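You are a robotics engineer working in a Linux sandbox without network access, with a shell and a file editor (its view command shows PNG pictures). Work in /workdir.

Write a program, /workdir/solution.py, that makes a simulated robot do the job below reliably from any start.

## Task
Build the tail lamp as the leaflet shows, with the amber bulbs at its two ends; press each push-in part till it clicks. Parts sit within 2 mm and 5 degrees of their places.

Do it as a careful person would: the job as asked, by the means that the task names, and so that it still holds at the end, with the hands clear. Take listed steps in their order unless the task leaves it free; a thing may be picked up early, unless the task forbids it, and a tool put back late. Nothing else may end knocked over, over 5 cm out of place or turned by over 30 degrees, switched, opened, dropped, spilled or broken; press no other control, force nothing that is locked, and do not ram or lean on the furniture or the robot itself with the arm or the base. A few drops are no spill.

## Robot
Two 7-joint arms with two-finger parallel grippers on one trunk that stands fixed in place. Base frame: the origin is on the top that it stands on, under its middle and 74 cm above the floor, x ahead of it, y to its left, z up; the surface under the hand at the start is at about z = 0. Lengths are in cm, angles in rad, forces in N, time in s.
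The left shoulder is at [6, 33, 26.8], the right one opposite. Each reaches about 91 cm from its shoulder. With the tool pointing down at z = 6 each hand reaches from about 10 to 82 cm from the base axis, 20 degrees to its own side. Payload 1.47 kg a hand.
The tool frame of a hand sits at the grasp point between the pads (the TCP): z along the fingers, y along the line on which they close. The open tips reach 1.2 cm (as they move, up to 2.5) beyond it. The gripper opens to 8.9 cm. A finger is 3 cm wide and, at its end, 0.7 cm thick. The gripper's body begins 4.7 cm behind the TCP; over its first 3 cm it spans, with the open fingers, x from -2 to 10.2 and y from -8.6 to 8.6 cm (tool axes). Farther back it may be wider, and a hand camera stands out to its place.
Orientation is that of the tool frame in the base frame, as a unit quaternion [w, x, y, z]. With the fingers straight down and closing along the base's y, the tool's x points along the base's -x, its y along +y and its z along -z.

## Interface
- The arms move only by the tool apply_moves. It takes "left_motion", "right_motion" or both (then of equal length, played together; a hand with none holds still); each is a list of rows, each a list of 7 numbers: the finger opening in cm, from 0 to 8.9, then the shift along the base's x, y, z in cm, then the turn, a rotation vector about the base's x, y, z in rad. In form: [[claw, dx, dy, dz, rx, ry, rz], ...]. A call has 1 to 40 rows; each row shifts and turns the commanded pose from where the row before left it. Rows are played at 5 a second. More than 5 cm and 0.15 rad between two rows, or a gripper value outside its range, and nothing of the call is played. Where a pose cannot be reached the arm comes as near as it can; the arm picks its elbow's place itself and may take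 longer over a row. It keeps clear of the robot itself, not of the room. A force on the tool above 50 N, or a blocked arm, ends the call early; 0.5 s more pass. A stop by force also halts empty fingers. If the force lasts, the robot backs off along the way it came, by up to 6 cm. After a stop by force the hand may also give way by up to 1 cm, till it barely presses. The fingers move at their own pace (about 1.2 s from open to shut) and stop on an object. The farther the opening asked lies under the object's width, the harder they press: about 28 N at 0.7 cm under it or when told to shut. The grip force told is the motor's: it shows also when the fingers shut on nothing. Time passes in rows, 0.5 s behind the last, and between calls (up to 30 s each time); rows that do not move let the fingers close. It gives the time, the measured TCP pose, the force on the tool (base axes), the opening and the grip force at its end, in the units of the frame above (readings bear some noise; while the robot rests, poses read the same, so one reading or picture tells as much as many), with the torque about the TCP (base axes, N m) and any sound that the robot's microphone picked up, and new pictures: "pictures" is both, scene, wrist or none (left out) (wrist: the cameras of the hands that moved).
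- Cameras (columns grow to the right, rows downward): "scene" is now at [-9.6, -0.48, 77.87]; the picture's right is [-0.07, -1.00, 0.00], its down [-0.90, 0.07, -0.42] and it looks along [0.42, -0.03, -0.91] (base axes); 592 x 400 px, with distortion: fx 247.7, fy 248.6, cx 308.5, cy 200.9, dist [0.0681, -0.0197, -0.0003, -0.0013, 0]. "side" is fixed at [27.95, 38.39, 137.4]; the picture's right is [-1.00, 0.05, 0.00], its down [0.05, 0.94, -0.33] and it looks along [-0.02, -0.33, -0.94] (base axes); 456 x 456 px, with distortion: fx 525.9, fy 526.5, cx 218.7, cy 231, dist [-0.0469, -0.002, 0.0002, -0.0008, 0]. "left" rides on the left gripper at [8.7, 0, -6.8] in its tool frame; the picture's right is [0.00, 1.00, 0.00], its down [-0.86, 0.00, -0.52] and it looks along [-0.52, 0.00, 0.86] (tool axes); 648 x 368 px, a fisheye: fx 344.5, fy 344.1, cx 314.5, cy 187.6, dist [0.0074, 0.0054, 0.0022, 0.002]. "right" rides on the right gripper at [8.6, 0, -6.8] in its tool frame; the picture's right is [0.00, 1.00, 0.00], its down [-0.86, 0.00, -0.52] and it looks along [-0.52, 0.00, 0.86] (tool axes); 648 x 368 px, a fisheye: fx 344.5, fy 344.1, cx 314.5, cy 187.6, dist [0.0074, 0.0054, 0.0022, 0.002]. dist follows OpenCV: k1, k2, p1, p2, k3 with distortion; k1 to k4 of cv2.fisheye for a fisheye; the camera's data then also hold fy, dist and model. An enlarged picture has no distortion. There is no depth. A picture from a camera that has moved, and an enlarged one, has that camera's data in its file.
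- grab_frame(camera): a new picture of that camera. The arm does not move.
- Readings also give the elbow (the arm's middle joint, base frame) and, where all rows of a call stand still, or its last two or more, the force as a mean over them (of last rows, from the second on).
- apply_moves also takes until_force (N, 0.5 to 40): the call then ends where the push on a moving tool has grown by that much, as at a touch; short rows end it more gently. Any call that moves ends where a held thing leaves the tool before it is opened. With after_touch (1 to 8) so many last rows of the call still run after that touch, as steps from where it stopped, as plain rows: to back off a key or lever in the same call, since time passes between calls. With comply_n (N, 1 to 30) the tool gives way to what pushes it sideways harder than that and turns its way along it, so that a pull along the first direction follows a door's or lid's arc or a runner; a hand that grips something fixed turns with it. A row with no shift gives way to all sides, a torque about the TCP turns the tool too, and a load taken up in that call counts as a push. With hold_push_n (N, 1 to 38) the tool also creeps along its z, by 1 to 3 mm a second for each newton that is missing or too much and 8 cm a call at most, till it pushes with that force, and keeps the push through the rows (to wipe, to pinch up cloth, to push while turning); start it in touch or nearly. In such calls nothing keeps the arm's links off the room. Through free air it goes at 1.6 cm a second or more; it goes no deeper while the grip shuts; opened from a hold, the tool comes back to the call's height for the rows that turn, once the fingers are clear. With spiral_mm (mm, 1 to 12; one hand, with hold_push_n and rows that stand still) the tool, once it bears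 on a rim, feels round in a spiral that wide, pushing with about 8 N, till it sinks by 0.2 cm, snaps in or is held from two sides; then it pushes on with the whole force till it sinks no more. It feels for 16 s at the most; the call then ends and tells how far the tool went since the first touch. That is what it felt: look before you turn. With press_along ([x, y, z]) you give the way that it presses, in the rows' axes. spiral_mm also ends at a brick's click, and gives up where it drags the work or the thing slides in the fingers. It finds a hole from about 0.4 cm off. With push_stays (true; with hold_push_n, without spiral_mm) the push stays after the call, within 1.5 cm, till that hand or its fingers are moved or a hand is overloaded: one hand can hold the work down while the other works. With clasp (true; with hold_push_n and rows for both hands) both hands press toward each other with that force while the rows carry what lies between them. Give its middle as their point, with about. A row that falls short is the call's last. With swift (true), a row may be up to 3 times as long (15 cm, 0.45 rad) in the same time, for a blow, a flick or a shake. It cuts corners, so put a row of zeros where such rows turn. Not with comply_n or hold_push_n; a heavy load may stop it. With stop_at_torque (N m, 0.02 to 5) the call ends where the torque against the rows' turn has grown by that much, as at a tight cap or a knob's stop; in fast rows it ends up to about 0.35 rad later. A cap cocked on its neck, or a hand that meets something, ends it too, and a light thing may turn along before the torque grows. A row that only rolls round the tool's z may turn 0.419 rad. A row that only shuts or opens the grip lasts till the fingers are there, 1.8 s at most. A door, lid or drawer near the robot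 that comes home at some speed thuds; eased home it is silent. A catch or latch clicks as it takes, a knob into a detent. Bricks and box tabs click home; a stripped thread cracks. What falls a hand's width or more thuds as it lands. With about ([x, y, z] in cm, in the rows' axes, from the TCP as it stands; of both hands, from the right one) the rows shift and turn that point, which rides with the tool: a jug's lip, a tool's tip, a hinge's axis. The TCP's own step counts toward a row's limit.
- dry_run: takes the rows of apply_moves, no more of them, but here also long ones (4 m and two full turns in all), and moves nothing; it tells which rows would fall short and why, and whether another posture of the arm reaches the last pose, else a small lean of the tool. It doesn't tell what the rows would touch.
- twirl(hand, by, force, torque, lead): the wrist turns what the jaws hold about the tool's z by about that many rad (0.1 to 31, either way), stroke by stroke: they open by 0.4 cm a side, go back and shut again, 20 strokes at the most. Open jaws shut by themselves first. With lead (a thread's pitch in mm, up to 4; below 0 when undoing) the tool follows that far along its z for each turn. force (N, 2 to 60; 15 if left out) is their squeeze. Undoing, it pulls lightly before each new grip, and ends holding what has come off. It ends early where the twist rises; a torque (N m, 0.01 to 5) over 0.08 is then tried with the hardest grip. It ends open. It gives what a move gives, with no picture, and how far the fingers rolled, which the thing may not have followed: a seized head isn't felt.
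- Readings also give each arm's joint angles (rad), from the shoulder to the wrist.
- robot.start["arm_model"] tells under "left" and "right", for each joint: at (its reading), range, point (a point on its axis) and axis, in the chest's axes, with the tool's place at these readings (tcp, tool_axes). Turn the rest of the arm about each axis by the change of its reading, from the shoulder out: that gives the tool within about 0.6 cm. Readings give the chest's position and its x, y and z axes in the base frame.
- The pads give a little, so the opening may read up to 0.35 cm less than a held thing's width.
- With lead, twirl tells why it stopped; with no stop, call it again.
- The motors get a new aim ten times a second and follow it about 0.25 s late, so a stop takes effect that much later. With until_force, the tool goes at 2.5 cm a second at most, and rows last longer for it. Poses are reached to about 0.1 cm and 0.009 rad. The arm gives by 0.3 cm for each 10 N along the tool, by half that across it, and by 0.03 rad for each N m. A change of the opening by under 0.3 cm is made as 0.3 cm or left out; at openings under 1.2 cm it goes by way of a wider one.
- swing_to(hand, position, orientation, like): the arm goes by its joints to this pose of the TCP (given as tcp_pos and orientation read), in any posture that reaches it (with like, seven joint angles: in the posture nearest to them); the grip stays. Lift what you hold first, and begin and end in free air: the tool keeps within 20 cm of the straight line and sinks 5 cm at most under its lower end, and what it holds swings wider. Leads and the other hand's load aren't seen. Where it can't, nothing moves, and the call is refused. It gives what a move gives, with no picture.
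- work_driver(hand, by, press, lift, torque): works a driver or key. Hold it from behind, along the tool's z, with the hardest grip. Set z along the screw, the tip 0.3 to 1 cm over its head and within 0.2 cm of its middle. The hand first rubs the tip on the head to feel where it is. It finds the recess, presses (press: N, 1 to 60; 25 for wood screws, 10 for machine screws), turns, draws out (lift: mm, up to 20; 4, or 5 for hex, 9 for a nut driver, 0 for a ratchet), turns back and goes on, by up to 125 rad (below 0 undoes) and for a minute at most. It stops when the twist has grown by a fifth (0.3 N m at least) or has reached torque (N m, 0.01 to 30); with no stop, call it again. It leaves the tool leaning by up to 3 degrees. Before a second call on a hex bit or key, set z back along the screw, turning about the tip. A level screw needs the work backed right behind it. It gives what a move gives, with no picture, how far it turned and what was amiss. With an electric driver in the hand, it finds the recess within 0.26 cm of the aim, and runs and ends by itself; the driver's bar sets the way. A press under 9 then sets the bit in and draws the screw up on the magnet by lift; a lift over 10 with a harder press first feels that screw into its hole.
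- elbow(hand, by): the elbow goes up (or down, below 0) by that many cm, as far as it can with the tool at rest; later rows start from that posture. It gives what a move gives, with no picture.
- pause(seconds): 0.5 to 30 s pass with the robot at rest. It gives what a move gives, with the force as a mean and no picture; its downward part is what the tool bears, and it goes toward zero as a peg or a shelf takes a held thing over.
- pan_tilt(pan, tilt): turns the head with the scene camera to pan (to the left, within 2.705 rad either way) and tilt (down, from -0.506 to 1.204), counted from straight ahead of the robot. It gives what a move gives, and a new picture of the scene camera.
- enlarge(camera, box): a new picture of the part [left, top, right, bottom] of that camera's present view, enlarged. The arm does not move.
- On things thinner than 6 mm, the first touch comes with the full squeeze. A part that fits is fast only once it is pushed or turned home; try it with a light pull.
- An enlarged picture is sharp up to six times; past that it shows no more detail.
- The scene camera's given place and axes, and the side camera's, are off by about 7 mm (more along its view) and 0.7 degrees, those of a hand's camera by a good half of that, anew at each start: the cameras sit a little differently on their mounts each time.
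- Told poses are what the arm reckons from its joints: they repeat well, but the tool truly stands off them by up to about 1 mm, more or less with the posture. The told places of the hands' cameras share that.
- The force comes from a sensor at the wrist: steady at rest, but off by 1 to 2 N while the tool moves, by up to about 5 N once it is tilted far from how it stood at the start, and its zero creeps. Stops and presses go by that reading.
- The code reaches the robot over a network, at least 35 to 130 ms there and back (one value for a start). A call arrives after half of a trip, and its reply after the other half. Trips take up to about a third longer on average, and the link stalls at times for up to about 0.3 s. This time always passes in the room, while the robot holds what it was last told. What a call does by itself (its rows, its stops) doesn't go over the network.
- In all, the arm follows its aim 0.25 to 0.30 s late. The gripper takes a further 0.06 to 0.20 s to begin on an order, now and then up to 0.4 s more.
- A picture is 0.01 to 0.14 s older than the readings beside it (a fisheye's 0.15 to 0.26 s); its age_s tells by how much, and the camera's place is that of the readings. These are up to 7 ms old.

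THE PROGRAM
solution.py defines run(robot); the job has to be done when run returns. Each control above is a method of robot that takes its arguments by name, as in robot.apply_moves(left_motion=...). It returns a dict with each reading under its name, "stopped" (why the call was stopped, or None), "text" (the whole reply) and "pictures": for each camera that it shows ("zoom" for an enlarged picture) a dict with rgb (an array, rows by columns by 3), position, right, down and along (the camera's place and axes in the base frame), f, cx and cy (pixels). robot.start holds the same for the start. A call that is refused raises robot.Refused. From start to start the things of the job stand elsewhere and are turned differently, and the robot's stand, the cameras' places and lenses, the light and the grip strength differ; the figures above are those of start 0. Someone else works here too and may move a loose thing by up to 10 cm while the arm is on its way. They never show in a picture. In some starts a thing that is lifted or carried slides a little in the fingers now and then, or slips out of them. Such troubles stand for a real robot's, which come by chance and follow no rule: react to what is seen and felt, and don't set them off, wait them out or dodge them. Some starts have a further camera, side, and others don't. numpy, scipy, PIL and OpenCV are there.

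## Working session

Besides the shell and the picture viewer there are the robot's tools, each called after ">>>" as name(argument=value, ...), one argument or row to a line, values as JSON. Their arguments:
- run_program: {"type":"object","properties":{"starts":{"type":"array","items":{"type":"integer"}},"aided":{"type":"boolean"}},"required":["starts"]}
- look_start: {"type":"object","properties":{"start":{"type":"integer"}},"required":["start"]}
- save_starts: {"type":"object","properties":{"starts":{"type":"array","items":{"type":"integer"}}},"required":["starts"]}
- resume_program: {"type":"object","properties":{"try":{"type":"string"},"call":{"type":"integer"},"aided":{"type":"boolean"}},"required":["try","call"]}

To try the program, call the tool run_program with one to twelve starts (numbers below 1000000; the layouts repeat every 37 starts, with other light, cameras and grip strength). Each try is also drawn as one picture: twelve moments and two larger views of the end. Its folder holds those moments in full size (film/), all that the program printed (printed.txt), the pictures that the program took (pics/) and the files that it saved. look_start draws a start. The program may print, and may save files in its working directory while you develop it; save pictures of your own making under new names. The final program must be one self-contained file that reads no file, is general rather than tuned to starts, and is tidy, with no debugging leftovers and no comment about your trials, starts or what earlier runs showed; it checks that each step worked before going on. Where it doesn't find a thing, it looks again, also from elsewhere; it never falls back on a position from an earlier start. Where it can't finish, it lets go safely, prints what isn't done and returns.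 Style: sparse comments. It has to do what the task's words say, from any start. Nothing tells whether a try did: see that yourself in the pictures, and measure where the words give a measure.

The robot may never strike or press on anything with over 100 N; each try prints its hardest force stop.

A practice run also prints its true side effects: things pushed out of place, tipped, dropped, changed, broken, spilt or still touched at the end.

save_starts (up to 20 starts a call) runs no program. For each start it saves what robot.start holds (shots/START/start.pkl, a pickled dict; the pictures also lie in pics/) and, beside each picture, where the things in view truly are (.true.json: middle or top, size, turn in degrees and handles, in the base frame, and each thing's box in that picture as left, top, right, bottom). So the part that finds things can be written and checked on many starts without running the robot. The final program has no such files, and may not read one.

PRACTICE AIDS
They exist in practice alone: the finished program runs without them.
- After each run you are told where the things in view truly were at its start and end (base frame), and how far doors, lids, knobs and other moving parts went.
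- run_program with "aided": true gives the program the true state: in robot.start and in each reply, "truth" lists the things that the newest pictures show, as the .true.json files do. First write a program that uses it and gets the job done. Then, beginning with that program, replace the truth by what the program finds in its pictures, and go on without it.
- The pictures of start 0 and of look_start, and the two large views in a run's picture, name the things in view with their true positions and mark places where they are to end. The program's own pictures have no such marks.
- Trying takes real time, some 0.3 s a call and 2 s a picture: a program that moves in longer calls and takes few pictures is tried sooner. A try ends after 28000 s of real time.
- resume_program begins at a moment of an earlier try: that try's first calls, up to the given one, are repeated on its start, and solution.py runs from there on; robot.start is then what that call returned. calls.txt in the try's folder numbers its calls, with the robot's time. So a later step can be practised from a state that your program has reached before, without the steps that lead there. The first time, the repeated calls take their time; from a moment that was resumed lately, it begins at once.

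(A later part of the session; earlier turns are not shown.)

```bash
cd /workdir && cat src/d_parts.py src/d_find.py
```

```text
# ---------------------------------------------------------------- the parts (origin: the middle of the foot; z up when fitted)

class Kind:
    """One sort of part.

    colours and marks are shapes, each with the cue that it shows: the first find the part, the second tell
    its twins apart (poses with one outline). body is what the fingers take: half sizes along x and y (one
    radius if round), bottom and top. entry is the height of the foot where it meets the mouth of its seat."""

    def __init__(self, name, side, shape, colours, body, seats, entry, marks=(), twins=(), rests=(0,), squeeze=0.8, pitch=0.0):
        self.name, self.side, self.shape, self.colours, self.marks, self.twins = name, side, shape, colours, list(marks), twins
        self.half, self.low, self.top = np.resize(body[:-2], 2), body[-2], body[-1]
        self.round = len(body) == 3
        self.seats, self.depth = [pose(seat) for seat in seats], entry - seats[0][2]
        self.rests, self.squeeze, self.pitch = rests, squeeze, pitch
        self.height = shape.corners[:, 2].max()
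        self.looks = colours + [(shape, None)]
        self.swell = 0.012 / self.half.min()


def spins(n):
    return [pose(R=turn(Z * yaw)) for yaw in np.arange(n) * TAU / 2 / n]


def cup_kind():
    bowl, rim = lathe((1.5, 0), (2.41, 0.9), (2.41, 1.8)), lathe((2.41, 1.77), (2.41, 1.8))
    shape = Shape([bowl], [ring(2.41, 1.8), ring(2.28, 1.8), ring(1.27, 0.3)], clear=1)
    return Kind("reflector cup", "left", shape, [(Shape([bowl]), grey), (Shape([rim], hidden=[bowl - 0.05 * Z]), grey)],
                (2.41, 0.9, 1.8), [(x, 0, FLOOR) for x in SOCKETS], 3.8, rests=(0, 0.7, 1.25))


def bulb_kind(name, cue, wedge, r, top, filament, seats, entry):
    neck = wedge[2]
    dome = [(r * np.cos(a), top - r * (1 - np.sin(a))) for a in np.linspace(0, 1.5, 7)]
    bulb, base = lathe((0.81 * r, neck), (r, neck + 0.43 * r), *dome, n=32), block(*wedge[:2], 0, neck)
    (x0, z0), (x1, z1), (_, z2) = filament
    thread = wire([(x0, 0, z0), (x1, 0, z1), (0, 0, z2), (-x1, 0, z1), (-x0, 0, z0)], 0.025)
    stub = lathe((wedge[0] * 0.7, 0), (wedge[0] * 0.7, neck), n=12)
    colours = [(Shape([bulb, stub] if cue is glass else [bulb]), cue)]
    marks = [(Shape([base]), light), (Shape(thread, clear=4), shade)]
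    return Kind(name, "left", Shape([bulb], hidden=[base], clear=2), colours, (r, neck + 0.43 * r, top - 0.87 * r),
                seats, entry, marks, spins(36), rests=(TAU / 4,))


def lens_kind(name, cue, hx, hy, top, ribs, seats):
    r = 0.4
    box = np.vstack([oblong(hx, hy, 0, r=0.5)] + [oblong(hx - inset, hy - inset, top - r + r * np.sin(a), r=0.5 - inset)
                                                  for a in np.linspace(0, TAU / 4, 4) for inset in [r - r * np.cos(a)]])
    bars = [block(0.15, hy - 0.55, top - 0.4, top - 0.3, x) for x in (np.arange(ribs) - (ribs - 1) / 2) * 0.6]
    size, middle = np.array([hx, hy, top / 2]), pose((0, 0, top / 2))
    turns = [R for R in Rotation.create_group("O").as_matrix() if np.abs(np.abs(R) @ size - size).max() < 0.35]
    twins = [middle @ pose(R=R) @ inv(middle) for R in turns if R[:, 0].sum() > 0]
    return Kind(name, "right", Shape([box]), [(Shape([box]), cue)], (hx, hy, 0.2, top - r), seats, RIM,
                [(Shape(bars, clear=ribs), light)], twins, rests=(0, TAU / 4))


def reflector_kind():
    pin, disc = lathe((0.3, 0), (0.35, 0.1), (0.35, 1.0), n=16), lathe((1.59, 1.0), (1.59, 1.77))
    face = lathe((1.5, 1.77), (1.5, 1.81), (0.7, 1.94))
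    colours = [(Shape([face], hidden=[disc, pin]), red), (Shape([disc, pin], hidden=[face]), black)]
    return Kind("round reflector", "right", Shape([disc, face, pin]), colours, (1.59, 1.0, 1.77),
                [(s * PIN_X, LEDGE_Y, 1.8) for s in (-1, 1)], FLOOR, rests=(0.65, 1.25))


def stud_kind(name, cue, stem, neck, head, top, bore, bevel, foot, entry, rests, squeeze):
    solids = [lathe((head - bevel, neck), (head, neck + bevel), (head, top - bevel), (head - bevel, top), n=32),
              lathe((stem - 0.06, 0), (stem, 0.08), (stem, neck), n=24)]
    shape = Shape(solids, [ring(head - bevel, top), ring(bore, top - bevel / 2), ring(bore, 0)])
    return Kind(name, "left", shape, [(Shape(solids), cue)], (head, neck + bevel, top - bevel),
                [(s * TAB_X, 0, foot) for s in (-1, 1)], entry, rests=rests, squeeze=squeeze)


def relay_kind():
    base, can = lathe((1.46, 1.0), (1.46, 1.55)), lathe((1.4, 1.55), (1.4, 4.22), (1.27, 4.35))
    blades = [block(0.06, 0.3, 0, 1.0, x) for x in (-0.6, 0.6)]
    colours = [(Shape([can], hidden=[base]), blue), (Shape([base], hidden=[can]), black)]
    return Kind("relay", "right", Shape([can, base], [ring(1.3, 4.35)], blades), colours, (1.4, 1.55, 4.22),
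                [(0, RELAY_Y, 2.3)], 3.29, [(Shape(blades, hidden=[base, can]), brass)], spins(36), (TAU / 4,), pitch=-0.55)


LARGE = ((0.68, 0.24, 0.9), 0.98, 3.8, ((0.21, 0.9), (0.38, 2.45), (0, 2.65)))
SMALL = ((0.42, 0.17, 0.7), 0.56, 2.5, ((0.12, 0.7), (0.21, 1.65), (0, 1.78)))
CUP, REFLECTOR, RELAY = cup_kind(), reflector_kind(), relay_kind()
AMBER = bulb_kind("amber bulb", amber, *LARGE, [(x, 0, 2.9) for x in SOCKETS[::3]], 3.8)
CLEAR = bulb_kind("clear bulb", glass, *LARGE, [(x, 0, 2.9) for x in SOCKETS[1:3]], 3.8)
SMALL_BULB = bulb_kind("small bulb", glass, *SMALL, [(0, LEDGE_Y, 2.9)], 3.6)
INDICATOR = lens_kind("indicator lens", grey, 2.9, 2.9, 4.5, 8, [(x, 0, 2.85) for x in SOCKETS[::3]])
RED_LENS = lens_kind("red lens", red, 5.7, 2.9, 4.5, 17, [(0, 0, 2.85)])
SMALL_LENS = lens_kind("small lens", grey, 2.1, 1.3, 3.2, 5, [(0, LEDGE_Y, 2.85)])
GROMMET = stud_kind("grommet", black, 0.66, 0.93, 1.1, 1.85, 0.43, 0.13, 1.45, TAB_TOP, (0, 1.17), 0.45)
COLLAR = stud_kind("steel collar", zinc, 0.4, 1.7, 0.8, 2.21, 0.28, 0.02, 1.6, 3.3, (0, 1.33), 0.8)
LEAFLET_ORDER = (CUP, AMBER, CLEAR, SMALL_BULB, INDICATOR, RED_LENS, SMALL_LENS, REFLECTOR, GROMMET, COLLAR, RELAY)
PLAINEST_FIRST = (RED_LENS, RELAY, AMBER, CUP, REFLECTOR, COLLAR, GROMMET, INDICATOR, SMALL_LENS, CLEAR, SMALL_BULB)


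class Part:
    def __init__(self, kind, T, score=1.0):
        self.kind, self.pose, self.score, self.tries = kind, T, score, 0

    @property
    def middle(self):
        return move(self.pose, self.kind.shape.middle)

    @property
    def thing(self):
        return self.kind.shape, self.pose

    def overlaps(self, other):
        return any(s.depth(move(inv(a.pose), b.middle[None]))[0] > -0.6 * min(b.kind.half.min(), 1.0)
                   for a, b in ((self, other), (other, self)) for s in a.kind.shape.solids)


# ---------------------------------------------------------------- finding parts

def attitudes(kind):
    """Turns that sample every way in which the kind can lie."""
    found = []
    for slope in np.radians((0, 20, 40, 60, 76, 90, 110, 135, 160, 180) if kind.round else (0, 14, 35, 62, 90)):
        n = max(1, int((20 if kind.round else 18) * np.sin(slope) ** 0.7))
        for bearing in np.arange(n) * TAU / n:
            lean = turn(slope * np.array([np.cos(bearing), np.sin(bearing), 0]))
            yaws = [0] if kind.round else np.arange(12) * TAU / 24
            found += [lean @ turn(Z * yaw) for yaw in yaws]
    return np.array(found)


def blobs(views, kind, middle, half, count, top=4.4):
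    """Places at which the views agree on a patch of the kind's colour and size."""
    size = min(kind.half.mean(), 2.5)
    step, found = max(0.2, size / 5), []
    for z in np.arange(0.5 * size, top, max(0.5, size / 2)):
        shown = []
        for view in views:
            plans = [plan_of(view, view.map(cue), middle, half, z, step) for _, cue in kind.colours]
            grid, _, seen = plans[0]
            plan, weight = np.max([p[1] for p in plans], axis=0) * seen, seen.astype(np.float32)
            inner, outer = (blur(plan, s * size / step) / (blur(weight, s * size / step) + 0.02) for s in (0.45, 1.3))
            shown.append(np.where(seen, np.sqrt(np.maximum(inner - outer, 0)), np.nan))
        score = (np.nansum(shown, 0) / (np.isfinite(shown).sum(0) + 0.7)).astype(np.float32)
        peaks = (score >= cv2.dilate(score, np.ones((5, 5)))) & (score > 0.1)
        found += zip(score[peaks], map(tuple, grid[peaks]))
    places = []
    for _, place in sorted(found, reverse=True):
        if len(places) < count and all(norm(np.subtract(place, p) * (1, 1, 0.4)) > 1.1 * size + 0.3 for p in places):
            places.append(place)
    return np.array(places).reshape(-1, 3)


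def band(images):
    n = images.shape[-1]
    fine, wide = (np.exp(-0.5 * (np.subtract.outer(np.arange(n), np.arange(n)) / s) ** 2, dtype=np.float32) for s in (0.9, 3.0))
    fine, wide = fine / fine.sum(1, keepdims=True), wide / wide.sum(1, keepdims=True)
    return fine @ images @ fine.T - wide @ images @ wide.T


def likeness(view, kind, turns, place, offsets):
    """How well the view's colours match the kind, for each turn of it and each offset of its middle from place."""
    size, slack, fill = 40, 10, 13
    zoom = fill / kind.shape.radius / view.scale(place)
    origin = view.project(place)
    ticks = (np.arange(size + 2 * slack) - (size - 1) / 2 - slack) / zoom
    pixels = origin + np.stack(np.meshgrid(ticks, ticks), -1)
    seen = view.sees(pixels).astype(np.float32)
    share = seen[20:-20, 20:-20].mean()
    if share < 0.5:
        return 0, 0
    match, energy = 0, 1e-6
    for shape, cue in kind.colours:
        patch = sample(blur(view.map(cue), 0.4 / zoom) if zoom < 0.7 else view.map(cue), pixels)
        patch = band(np.where(seen > 0, patch, np.median(patch[seen > 0]))) * seen
        masks = np.zeros((len(turns), size, size), np.uint8)
        spots = [place + np.einsum("nij,kj->nki", turns, s.corners - kind.shape.middle) for s in shape.solids]
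        clouds = [(view.project(p) - origin) * zoom * 0.97 + (size - 1) / 2 for p in spots]
        far = np.argsort([-norm(p.mean(1) - view.eye) for p in spots], axis=0)
        for n, mask in enumerate(masks):
            for k in far[:, n]:
                paint(mask, [clouds[k][n]], int(shape.solids[k].drawn))
        masks = band(masks.astype(np.float32)).reshape(len(turns), -1)
        windows = np.lib.stride_tricks.sliding_window_view(patch, (size, size)).reshape(-1, size * size)
        match, energy = match + masks @ windows.T, energy + (masks ** 2).sum(1)
    i, j = np.round((view.project(place + offsets) - origin) * zoom).astype(int).clip(-slack, slack).T + slack
    return (match / np.sqrt(energy * np.median(energy))[:, None])[:, j * (2 * slack + 1) + i], share


def guesses(views, kind, place, count):
    """The likeliest poses of a part of this kind near that place."""
    turns, r = attitudes(kind), kind.shape.radius
    steps = np.linspace(-0.54, 0.54, 13) * r
    offsets = np.stack(np.meshgrid(steps, steps, steps[::2] * 1.3), -1).reshape(-1, 3)
    found = [likeness(view, kind, turns, place, offsets) for view in views]
    if sum(share for _, share in found) < min(1.5, 0.7 * len(views)):
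        return []
    score = sum(np.tanh(1.3 * s) for s, _ in found) / (sum(share for _, share in found) + 0.3)
    bottom = (turns[:, 2] @ (kind.shape.corners - kind.shape.middle).T).min(1)[:, None] + place[2] + offsets[:, 2]
    score = score * ramp(bottom, -0.5 - 0.2 * r, -0.2) * (1 + 0.02 * turns[:, 2, 2:])
    chosen = []
    for n in np.argsort(-score.max(1)):
        if all(turns[n, :, 2] @ T[:3, 2] < 0.85 for _, T in chosen):
            chosen.append((score[n].max(), pose(place + offsets[score[n].argmax()] - turns[n] @ kind.shape.middle, turns[n])))
            if len(chosen) == count:
                break
    return [(s, T) for s, T in chosen if s > 0.75 * chosen[0][0]]


def coarseness(views, T):
    """The width of a pixel at the part, in cm."""
    return 1 / np.mean([view.scale(T[:3, 3]) for view in views])


def settle(views, kind, T, rough=True):
    """Fits a part to the views, and tells how well its outline shows there."""
    r, pixel = kind.shape.radius, coarseness(views, T)
    spin = 1e-4 if kind.round else 0.2
    if rough:
        T = fit(views, kind.colours, T, (0.3 * r,) * 3 + (0.25, 0.25, spin), (0.14 * r + 2 * pixel, 0.08 * r + 2 * pixel, 0.04 * r + 2 * pixel))
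    T = fit(views, kind.looks, T, (0.2, 0.2, 0.2, 0.1, 0.1, spin / 2), (0.06 + 1.5 * pixel, 0.03 + 1.5 * pixel), swell=kind.swell)
    sunk = ramp(move(T, kind.shape.corners)[:, 2].min(), -0.7, -0.3)
    return Part(kind, T, sunk * agreement(views, kind.looks, T, 0.04 + pixel))


def best_twin(views, part):
    """Of the poses with one outline, takes the one at which the ribs, the wedge or the blades show."""
    kind, within = part.kind, 0.02 + coarseness(views, part.pose)
    poses = [part.pose @ twin for twin in kind.twins]
    if not kind.round:
        poses = [fit(views, kind.colours, T, (0.2, 0.2, 0.2, 0.03, 0.03, 0.03), (0.3, 0.15)) for T in poses]
        poses = [fit(views, kind.colours + kind.marks, T, (0.1, 0.1, 0.1, 0.02, 0.02, 0.02), (0.15, 0.1)) for T in poses]
    scores = np.array([sum(agreement(views, [mark], T, within) for mark in kind.marks) for T in poses])
    if kind.round:
        scores = np.convolve(np.r_[scores[-1], scores, scores[0]], (0.25, 0.5, 0.25), "valid")
    else:
        scores += [0.04 * T[2, 2] for T in poses]
    part.pose, part.scores = poses[scores.argmax()], scores
    return scores.max() - np.median(scores)


def find(views, kind, places, known, hints=()):
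    """Parts of this kind at these places that are none of the known ones, the clearest first."""
    starts = [g for place in places for g in guesses(views, kind, place, 3)]
    best = max([s for s, _ in starts], default=0)
    parts = []
    for s, T in starts + [(0.95 * best, T) for T in hints]:
        if s > max(0.4 * best, 0.08) and not any(Part(kind, T).overlaps(other) for other in known):
            parts.append(settle(views, kind, T))
            parts[-1].raw = (s, parts[-1].score)
            parts[-1].score *= np.sqrt(s)
    found = []
    for part in sorted(parts, key=lambda p: -p.score):
        if not any(part.overlaps(other) for other in known + found):
            found.append(part)
    return found


def find_held(view, tool, part, contact, thorough):
    """Fits a part whose pose is kept in the tool's frame; it can only have slid along the pads or turned between them."""
    kind, about = part.kind, tool @ pose(contact)

    def attempt(T, spread, reaches):
        if len(reaches) > 3:
            T = fit([view], kind.colours, T, spread, reaches, about, 0.02, 0.03)
        T = fit([view], kind.looks, T, spread, reaches[-3:], about, 0.02, 0.03)
        return agreement([view], kind.looks, T, 0.06), T

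    still, slid = (0.06, 0.05, 0.08, 0.01, 0.05 if kind.round else 0.02, 0.01), (0.1, 0.05, 0.5, 0.01, 0.15, 0.01)
    score, T = attempt(tool @ part.pose, still, (0.2, 0.1, 0.07))
    others = [attempt(tool @ part.pose, slid, (0.6, 0.35, 0.2, 0.1, 0.07))]
    if max(score, others[0][0]) < 0.7 * part.score:
        others += [attempt(nudged(about, np.array([0, 0, z, 0, pitch, 0])) @ inv(about) @ tool @ part.pose, slid, (0.4, 0.25, 0.12, 0.07))
                   for z in (0, 0.6) for pitch in (0, -0.35, 0.35, -0.8, 0.8)]
    better = max(others, key=lambda s: s[0])
    if better[0] > score + 0.15:
        score, T = better
    elif not thorough:
        score, T = max(score, 0.8 * part.score), tool @ part.pose
    found = Part(kind, T, score)
    if kind.round and kind.marks and thorough:
        best_twin([view], found)
        found.pose = fit([view], kind.marks, found.pose, (0.01, 0.01, 0.01, 0.005, 0.005, 0.05), (0.06, 0.04))
    found.pose = inv(tool) @ found.pose
    return found
```

```bash
cd /workdir && cat src/e_arm.py src/f_plan.py
```

```text
# ---------------------------------------------------------------- moving

class Trouble(Exception):
    """A step did not go as planned; it may be tried again."""


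class NoWay(Trouble):
    """The arm cannot get to a posture from where it is."""


REST = np.zeros(6)


def steps(a, b, step, most):
    whole = np.r_[b[:3, 3] - a[:3, 3], rotvec(b[:3, :3] @ a[:3, :3].T)]
    n = int(np.clip(np.ceil(max(norm(whole[:3]) / step, norm(whole[3:]) / 0.1)), 1, most))
    return [whole / n] * n


class Arm:
    def __init__(self, cell, side):
        self.cell, self.side = cell, side
        self.claw = OPEN
        self.mount = np.eye(4)
        self.offset, self.told = np.zeros(3), np.eye(4)
        self.white = np.zeros(3)
        self.part, self.span = None, 0.0
        self.bent = np.zeros(3)
        self.goal, self.shunned = None, []

    def read(self, name):
        return np.array(self.cell.state[f"{self.side}_{name}"], float)

    @property
    def joints(self):
        return self.read("joint angles")

    @property
    def width(self):
        return float(self.read("gripper_width"))

    @property
    def tool(self):
        w, x, y, z = self.read("orientation")
        return pose(self.read("tcp_pos") + self.offset, Rotation.from_quat([x, y, z, w]).as_matrix())

    @property
    def aim(self):
        """The pose from which the next rows count."""
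        told = shifted(self.told, self.offset)
        error = difference(told, self.tool)
        return told if norm(error[:3]) < 0.16 and norm(error[3:]) < 0.03 else self.tool

    @property
    def other(self):
        return next(arm for arm in self.cell.arms.values() if arm is not self)

    @property
    def tips(self):
        """The outermost points of the fingers and of what they hold."""
        tips = oblong(1.6, self.claw / 2 + 1.2, 2.5)
        if self.part:
            corners = self.part.kind.shape.corners
            tips = np.vstack([tips, move(self.part.pose, block(*corners.max(0)[:2], 0, corners[:, 2].max()))])
        return tips

    def above(self, T, more=0.0):
        """The pose straight over T at which the hand may travel."""
        return shifted(T, Z * max(self.cell.floor + 0.6 + more - move(T, self.tips)[:, 2].min(), 0))

    def clearance(self, q, floor=0.0):
        """Least gap of each posture to the room, to the robot, and to what stands lower than floor."""
        room, places = self.cell.room, balls(self.side, q)
        gaps = np.minimum(room.gap(places, BALLS[:, 4]), places[..., 2] - BALLS[:, 5] - floor)
        far = LINK >= 2
        gaps[:, far] = np.minimum(gaps[:, far], room.gap_to_robot(places[:, far], BALLS[far, 5], self.side))
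        gaps[:, far] = np.minimum(gaps[:, far], norm(places[:, far] - SHOULDER[self.side]) - BALLS[far, 5] - 9)
        gaps[:, ~far] = np.minimum(gaps[:, ~far], np.hypot(places[:, ~far, 0] + 4, places[:, ~far, 1]) - 14)
        others = balls(self.other.side, self.other.joints)[0]
        apart = norm(places[:, :, None] - others) - BALLS[:, 5, None] - BALLS[:, 5] - 3
        origins, axes = links(self.side, q)
        tips = origins[:, 3, None] + np.einsum("nij,kj->nki", axes[:, 3], self.tips)
        tip_gaps = np.min([room.gap(tips, 1.0), room.gap_to_robot(tips, 0.5, self.side), tips[..., 2] - floor], axis=(0, 2)) if floor else 9
        return np.minimum(np.minimum(gaps.min(1), apart.min((1, 2))), tip_gaps)

    def strain(self, q):
        """How awkward each posture is: near a joint's end, elbow low, wrist twisted, or near something."""
        ends = np.maximum(0.3 - np.minimum(q - LOWEST, HIGHEST - q), 0).sum(1)
        elbow = links(self.side, q)[0][:, 1, 2]
        twisted = np.maximum(np.abs(q[:, [0, 2, 4]]) - 1.0, 0).sum(1)
        gap = self.clearance(q)
        return 8 * ends + 0.15 * np.maximum(45 - elbow, 0) + twisted + 0.5 * np.maximum(3 - gap, 0) + 99 * (gap < 0)

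    def posture(self, *poses):
        """The best posture at the first pose from which the arm can slide on through the others, and its cost."""
        q = postures(self.side, poses[0])
        if not len(q):
            return None, np.inf
        cost, before = self.strain(q), q
        for T in poses[1:]:
            after = postures(self.side, T)
            if not len(after):
                return None, np.inf
            steps = norm((before[:, None] - after) * (0.5, 1, 0.5, 1, 1, 1, 1))
            nearest = steps.argmin(1)
            cost = np.maximum(cost, self.strain(after)[nearest]) + 8 * np.maximum(steps.min(1) - 0.35, 0)
            before = after[nearest]
        best = (cost + 0.35 * norm((q - self.joints) * (1, 1, 1, 1, 1, 1, 0.3))).argmin()
        return (q[best], cost[best]) if cost[best] < 50 else (None, np.inf)

    def passable(self, a, b, floor):
        t = np.linspace(0, 1, int(8 + 7 * np.abs(b - a).max()))[:, None]
        q = a + (b - a) * t
        gaps, tcp = self.clearance(q, floor), links(self.side, q)[0][:, 3]
        straight = tcp[0] + (tcp[-1] - tcp[0]) * t
        return (gaps.min() > min(0.3, gaps[0] - 0.2, gaps[-1] - 0.2) and norm(tcp - straight).max() < 16
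                and tcp[:, 2].min() > min(tcp[0, 2], tcp[-1, 2]) - 3.5)

    def route(self, goal, floor):
        start = self.joints
        if self.passable(start, goal, floor):
            return [goal]
        for spread in np.linspace(0.15, 0.7, 8):
            for legs in (2, 3, 4):
                stops = start + (goal - start) * np.arange(1, legs)[:, None] / legs
                tries = np.clip(stops + self.cell.random.normal(0, spread, (40, 1, 7)), LOWEST + 0.1, HIGHEST - 0.1)
                gaps = self.clearance(tries.reshape(-1, 7), floor).reshape(40, -1).min(1)
                for k in np.argsort(-gaps)[:min(6, (gaps > 1).sum())]:
                    path = [start, *tries[k], goal]
                    if all(self.passable(a, b, floor) for a, b in zip(path, path[1:])):
                        return path[1:]
        raise NoWay("there is no free way for the arm")

    def swing(self, q):
        if q is None:
            raise Trouble("a pose is out of reach")
        stops = self.route(q, self.cell.floor)
        while stops:
            origins, axes = links(self.side, stops[0])
            x, y, z, w = Rotation.from_matrix(axes[0, 3]).as_quat().tolist()
            try:
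                self.cell.call("swing_to", hand=self.side, position=(origins[0, 3] - self.offset).tolist(),
                               orientation=[w, x, y, z], like=stops[0].tolist())
            except self.cell.robot.Refused:
                if np.abs(stops[0] - self.joints).max() < 0.25 or len(stops) > 8:
                    raise NoWay("the arm found no way") from None
                stops.insert(0, (stops[0] + self.joints) / 2)
                continue
            if self.cell.state["stopped"]:
                raise Trouble(f"the arm stopped: {self.cell.state['stopped']}")
            self.told = pose(origins[0, 3] - self.offset, axes[0, 3])
            stops.pop(0)

    def rows(self, rows, **options):
        aim, whole = self.aim, np.sum(rows, axis=0)
        self.told = pose(aim[:3, 3] + whole[:3] - self.offset, turn(whole[3:]) @ aim[:3, :3])
        rows = [[float(self.claw), *map(float, row)] for row in rows]
        return self.cell.call("apply_moves", **{f"{self.side}_motion": rows}, **options)

    def hover(self, T, way=Z, slow=0.0):
        """Goes to the height for travel over the way to T."""
        self.goal = T
        self.rise()
        self.swing(self.posture(self.above(shifted(T, way * slow)), T)[0])

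    def descend(self, T, slow, way=Z, pace=0.15):
        """Comes down to T, over the last stretch slowly and against that way; tells how far short of T it met something."""
        start = shifted(T, way * slow)
        over = pose((*start[:2, 3], max(self.aim[2, 3], start[2, 3])), T[:3, :3])
        rows = steps(self.aim, over, 0.5, 3) + steps(over, start, 0.5, 15) + [REST] + steps(start, T, pace, 20) + [REST]
        short = (self.tool - T)[:3, 3] @ way if self.rows(rows, until_force=3.5)["stopped"] else 0.0
        if short > slow + 0.3:
            raise Trouble("the hand met something on its way down")
        return short

    def push(self, force, **options):
        """Presses downward. The arm stays bent by the push till it rises."""
        stopped = self.rows([REST] * 7, hold_push_n=force, press_along=[0, 0, -1], **options)["stopped"]
        inward = unit((SHOULDER[self.side] - self.tool[:3, 3]) * (1, 1, 0))
        self.bent = np.zeros(3) if stopped else -0.048 * force * Z + 0.024 * max(force - 5, 0) * inward * ("comply_n" in options)

    def grip(self, opening):
        if abs(opening - self.claw) > 0.05:
            self.claw = float(np.clip(opening, 0, OPEN))
            self.rows([REST] * 2)

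    def release(self, by=0.6):
        part, self.part = self.part, None
        self.grip(self.span + by)
        return Part(part.kind, self.tool @ part.pose)

    def rise(self):
        height = self.above(self.aim)[2, 3] - self.aim[2, 3]
        if height > 0.3:
            first, self.bent = np.r_[0.25 * Z - self.bent, 0, 0, 0], np.zeros(3)
            self.rows([first] + steps(pose(), pose(0.75 * Z), 0.25, 3) + steps(pose(), pose(Z * max(height - 1, 0)), 1.5, 30) + [REST])

    def park(self):
        place = (33, 31 if self.side == "left" else -28, 30)
        if norm(self.tool[:3, 3] - place) > 2:
            self.rise()
            choices = [self.posture(pose(place, R[:3, :3] @ DOWN)) for R in about_z(4)]
            self.swing(min(choices, key=lambda c: c[1] + (0 if c[0] is None else 0.3 * abs(c[0][6] - self.joints[6])))[0])


# ---------------------------------------------------------------- heights over the table, and grasps that keep clear of them

STEP, CORNER, CELLS = 0.15, np.array([0.0, -69.0]), (900, 500)
TRAY_TOP = 0.9


def cell_of(points):
    return (np.asarray(points)[..., :2] - CORNER) / STEP


def patch_of(low, high):
    (i0, j0), (i1, j1) = np.clip([cell_of(low), cell_of(high) + 2], 0, CELLS[::-1]).astype(int)
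    return np.s_[j0:j1, i0:i1], np.stack(np.meshgrid(np.arange(i0, i1), np.arange(j0, j1)), -1) * STEP + CORNER


def widened(heights, by):
    return cv2.dilate(heights, cv2.getStructuringElement(cv2.MORPH_ELLIPSE, (2 * round(by / STEP) + 1,) * 2))


def carve(relief, views, middle, half):
    """Enters the trays and their wooden holders: what no view sees past."""
    patch, flat = patch_of(middle[:2] - half, middle[:2] + half)
    heights, viewers = 0, 0
    for z, top in ((0.75, TRAY_TOP), (1.5, 1.8), (1.9, 2.1), (2.3, 2.5), (2.7, 2.9)):
        solid, count = np.ones(flat.shape[:2]), 0
        for view in views:
            pixels = view.project(np.dstack([flat, np.full(flat.shape[:2], z)]))
            image = 1 - view.map(green) if top == TRAY_TOP else np.maximum(view.map(wood), ramp(view.map(light), 4.0, 3.7))
            seen = view.sees(pixels)
            solid, count = np.minimum(solid, np.where(seen, sample(image, pixels), 1)), count + seen
        solid = cv2.morphologyEx(((solid > 0.5) & (count > 1)).astype(np.uint8), cv2.MORPH_OPEN, np.ones((3, 3)))
        heights, viewers = np.maximum(heights, top * solid), count if top == TRAY_TOP else viewers
    relief[patch] = np.where(viewers > 2, heights, np.maximum(relief[patch], heights))


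def stamp(heights, things):
    for shape, T in things:
        for solid in shape.solids:
            corners, planes = move(T, solid.corners), solid.planes @ inv(T)
            patch, flat = patch_of(corners.min(0), corners.max(0))
            up = planes[:, 2] > -1e-3
            levels = -(flat @ planes[:, :2].T + planes[:, 3]) / np.where(up, np.maximum(planes[:, 2], 1e-3), planes[:, 2])
            top, bottom = levels[..., up].min(-1), levels[..., ~up].max(-1)
            heights[patch] = np.maximum(heights[patch], np.where(top >= bottom, top, 0))
    return heights


def finger_points(opening):
    edge = [(0.4, 0), (1.1, 0), (1.45, 0.15), (1.6, 0.5), (1.6, 1.2), (1.6, 2), (1.6, 3)]
    points = [(x, y, back) for x, back in edge for y in (0, 0.7)] + [(0.8, 1.25, back) for back in (0.7, 1.5, 2.4)]
    points += [(1.5, 0.3, 4), (1.5, 2.2, 3.2), (0.5, 2.2, 3.2), (1.5, 3, 4.2), (0.5, 3, 4.2)]
    return np.array([(sx * x, sy * (opening / 2 + y), fingertip(opening) - back) for x, y, back in points for sx in (-1, 1) for sy in (-1, 1)])


PALM = BALLS[LINK == 3]
PALM = (PALM[:, None, 1:4] + PALM[:, None, 5:] * unit(np.mgrid[-1:2, -1:2, -1:2].reshape(3, -1).T)).reshape(-1, 3)


def way_out(tools):
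    """The steepest way up along the pads."""
    return unit(Z - tools[..., :3, 1] * tools[..., 2, 1:2])


class Terrain:
    def __init__(self, heights):
        self.heights = heights
        self.near, self.wide, self.far = (widened(heights, by) for by in (0.15, 0.45, 1.2))

    def cost(self, tools, *openings):
        """For each tool pose and the way to it: nothing where the hand is well clear, a little where it is close, infinite where it touches."""
        flat, cost = tools.reshape(-1, 4, 4), np.full(tools.shape[:-2], np.inf)
        left = np.flatnonzero((flat[:, 2, 2] < -0.33) & (np.abs(flat[:, 2, 1]) < 0.65))
        fingers = np.vstack([finger_points(opening) for opening in openings])
        ends = fingers[fingers[:, 2] > fingers[:, 2].max() - 0.6]
        for points, heights, need, back in ((ends[::3], self.near, 0.14, 0), (fingers, self.near, 0.14, 0), (PALM, self.far, 0.5, 0),
                                            (ends, self.near, 0.14, 1.2), (ends, self.near, 0.14, 2.6)):
            backed = poses(flat[left, :3, :3], flat[left, :3, 3] + back * way_out(flat[left]))
            left = left[self.gap(backed, points, heights) > need]
        cost.flat[left] = 0.5 * ramp(self.gap(flat[left], fingers, self.wide), 0.35, 0) + 1.5 * flat[left, 2, 1] ** 2
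        return cost

    @staticmethod
    def gap(tools, points, heights):
        places = points @ tools[:, :3, :3].transpose(0, 2, 1) + tools[:, None, :3, 3]
        return (places[..., 2] - sample(heights, cell_of(places))).min(1)

    def spots(self, room, side, near, need, count):
        """Middles of open stretches of the table that this arm reaches well."""
        flat = patch_of(CORNER, CORNER + 999)[1]
        x, y = np.moveaxis(flat, -1, 0)
        bare = (self.heights < 0.1) & (x > 8) & (x < room.back - 3) & (y > room.right + 3) & (y < room.left - 2)
        space = cv2.distanceTransform(bare.astype(np.uint8), cv2.DIST_L2, 5) * STEP
        radius = norm(flat - SHOULDER[side][:2])
        liking = np.minimum(space, need + 2) - 0.06 * norm(flat - near[:2]) - 0.4 * np.maximum(np.abs(radius - 40) - 14, 0)
        liking -= 3 * np.maximum(need - space, 0) + 0.3 * np.maximum(x - 48, 0)
        found = []
        for _ in range(count):
            k = np.unravel_index(liking.argmax(), liking.shape)
            found.append(np.r_[flat[k], 0])
            liking[norm(flat - flat[k]) < 7] = -np.inf
        return found


def poses(R, position=(0, 0, 0)):
    T = np.zeros(R.shape[:-2] + (4, 4))
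    T[..., :3, :3], T[..., :3, 3], T[..., 3, 3] = R, position, 1
    return T


def about_z(n, start=0.0):
    return poses(spin(2, start + np.arange(n) * TAU / n))


def grasps(part, pitches):
    """For each pair of faces: their turns about the part's axis, their distance, and poses of the tool on them, the firmest first."""
    kind = part.kind
    if kind.round:
        faces = [(about_z(24, np.arctan2(part.pose[2, 1], part.pose[2, 0])), 2 * kind.half[0], 0.0)]
    else:
        faces = [(about_z(2, k * TAU / 4), 2 * kind.half[1 - k], kind.half[k]) for k in (0, 1) if kind.half[1 - k] < 3.8]
    for turns, width, across in faces:
        depths = (0.3, 0.4, 0.5, 0.6, 0.72, 0.85, 1.0, 1.15, 1.3, 1.5) if kind.round else (1.0, 1.4, 1.8, 2.2, 2.8, 3.4)
        pitch, depth, aside = (a.ravel() for a in np.meshgrid(pitches, depths, np.arange(-1.6, 1.7, 0.2)))
        long, tip = (kind.top - kind.low) / 2, fingertip(width)
        beyond = depth - long * np.abs(np.cos(pitch)) - across * np.abs(np.sin(pitch))
        R = DOWN @ spin(1, pitch)
        origin = Z * (kind.low + long) - np.einsum("nij,nj->ni", R, np.c_[aside, 0 * aside, tip - beyond])
        face = np.array([(x, 0, z) for x in np.unique(np.linspace(-across, across, 15)) for z in np.linspace(kind.low, kind.top, 15)])
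        x, _, z = np.moveaxis((face - origin[:, None]) @ R, -1, 0)
        corner = np.stack([np.abs(x) - 1.0, z - tip + 0.5], -1)
        inside = 0.5 - norm(np.maximum(corner, 0)) - np.minimum(corner.max(-1), 0)
        firm = ramp(inside, 0, 0.3).mean(1) * 2 * long * max(across, 1)
        cost = 0.6 / (firm + 0.1) + 0.25 * aside ** 2 + 1.5 * np.minimum(wrap(pitch - kind.pitch) ** 2, 1)
        order = np.argsort(cost)
        order = order[firm[order] > 0.12]
        yield turns, width, poses(R[order], origin[order]), cost[order]


def resting(kind, spot, slope):
    """Poses in which the part lies on the spot at that slope, its y level."""
    found = []
    for R in [turn(Y * s) for s in {slope, -slope}]:
        corners = (kind.shape.corners - kind.shape.middle) @ R.T
        found.append(pose(spot - Z * corners[:, 2].min()) @ about_z(12) @ pose(-R @ kind.shape.middle, R))
    return np.concatenate(found)


class Planner:
    """Chooses tool poses for one arm that are clear of the terrain and within its reach."""

    def __init__(self, arm, terrain):
        self.arm, self.terrain, self.known = arm, terrain, {}

    def reach(self, T):
        key = (*np.round(T[:3, 3] / 2), *np.round(T[:3, :3].ravel(), 2))
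            errors = [difference(T, other) for other in self.arm.shunned]
            shunned = sum(np.exp(-(norm(e[:3]) / 2.5) ** 2 - (norm(e[3:]) / 0.5) ** 2) for e in errors)
            self.known[key] = 0.08 * self.arm.posture(self.arm.above(T, 2.0), T)[1] + 1.5 * shunned

    def best(self, tools, costs):
        """The number of the best tool pose, reach counted, or None."""
        best = (np.inf, None)
        for k in np.argsort(costs):
            if costs[k] >= best[0]:
                break
            best = min(best, (costs[k] + self.reach(tools[k]), k), key=lambda b: b[0])
        return best[1]

    def place(self, tools, width, extra=0.0):
        return self.best(tools, self.terrain.cost(tools, width, width + 0.6) + extra)

    def carry(self, part, ends, pitches, keyed=False):
        """A grasp that serves where the part lies and at one of the ends: the tool's pose in the part's frame, the width, the end."""
        plans = []
        for turns, width, styles, costs in grasps(part, pitches):
            goals = ends @ turns if keyed else ends
            for first in range(0, len(styles), 60):
                chunk = styles[first:first + 60]
                picks = (part.pose @ turns)[:, None] @ chunk
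                taking = self.terrain.cost(picks, width, width + 0.7) + 0.8 * np.arccos(np.clip(-picks[..., 2, 2], -1, 1)) ** 2
                usable = np.flatnonzero(np.isfinite(taking).any(0))
                puts = goals[:, None] @ chunk[usable]
                putting = self.terrain.cost(puts, width, width + 0.6)
                total = taking[:, usable, None].transpose(1, 0, 2) + putting.T[:, None] + costs[first + usable, None, None]
                if keyed:
                    total[:, np.subtract.outer(*[np.arange(len(turns))] * 2) % (len(turns) // 2) > 0] = np.inf
                plan, finite = (np.inf,), np.argwhere(np.isfinite(total))
                for s, a, b in finite[np.argsort(total[np.isfinite(total)])]:
                    if total[s, a, b] + 0.2 >= plan[0]:
                        break
                    cost = total[s, a, b] + self.reach(picks[a, usable[s]])
                    if cost < plan[0] and cost + self.reach(puts[b, s]) < plan[0]:
                        plan = (cost + self.reach(puts[b, s]), turns[a] @ chunk[usable[s]], width, goals[b] @ inv(turns[a]))
                if len(plan) > 1:
                    plans.append(plan)
                if plans and min(p[0] for p in plans) < costs[min(first + 60, len(costs) - 1)] + 1.2:
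                    break
        return min(plans, key=lambda p: p[0], default=None)

    def direct(self, part, seat):
        """A grasp with which the part goes straight to its seat: all the way in if that can be, else far enough to be let go."""
        kind, plans = part.kind, []
        ends = seat if kind.marks else seat @ about_z(24)
        for short, penalty in ((-0.2, 0), (0.25 * kind.depth, 0.6)):
            plan = self.carry(part, pose(Z * short) @ ends, np.radians(np.arange(-50, 51, 10)), bool(kind.marks))
            if plan:
                plans.append((plan[0] + penalty, *plan[1:]))
        return min(plans, key=lambda p: p[0], default=None)

    def viewpoints(self, target, distance, count, aim=Z, slant=0.0):
        """Postures from which the hand's camera has the target in the direction aim, from as many sides as may be."""
        arm, choices = self.arm, []
        inward = unit((SHOULDER[arm.side] - target) * (1, 1, 0))
        for lean in (0, 0.3, -0.3, 0.55):
            for R in about_z(12):
                camera = turn(np.cross(inward, Z) * lean) @ R[:3, :3] @ DOWN @ turn(Y * -slant) @ CAMERA[:3, :3]
                way = camera @ aim
                if way[2] < -0.35:
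                    T = pose(target - distance * way, camera) @ inv(CAMERA)
                    T = shifted(T, way / way[2] * (arm.above(T, 0.4)[2, 3] - T[2, 3]))
                    sight = target - np.outer(np.linspace(2, 14, 25), way)
                    blind = (sample(self.terrain.heights, cell_of(sight)) > sight[:, 2]).any()
                    choices.append([T, way, 0.3 * abs(lean) + 0.4 * blind, None])
        enough = 1.9 * np.arcsin(np.sin(0.54 + slant) * np.sin(np.pi / max(count, 3)))
        chosen = []
        while choices and len(chosen) < count:
            apart = [min([enough] + [np.arccos(min(c[1] @ d[1], 1)) for d in chosen]) - c[2] for c in choices]
            turned = [0 if chosen else 0.05 * norm(rotvec(c[0][:3, :3] @ arm.tool[:3, :3].T)) for c in choices]
            choice = choices.pop(int(np.argmax(np.subtract(apart, turned))))
            if choice[3] is not None:
                chosen.append(choice)
                continue
            choice[3], cost = arm.posture(choice[0])
            if choice[3] is not None and arm.clearance(choice[3][None], arm.cell.floor)[0] > 0.2:
                choice[2] += 0.03 * cost
                choices.append(choice)
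        return sorted((c[3] for c in chosen), key=lambda q: q[6] * -np.sign(arm.joints[6]))
```

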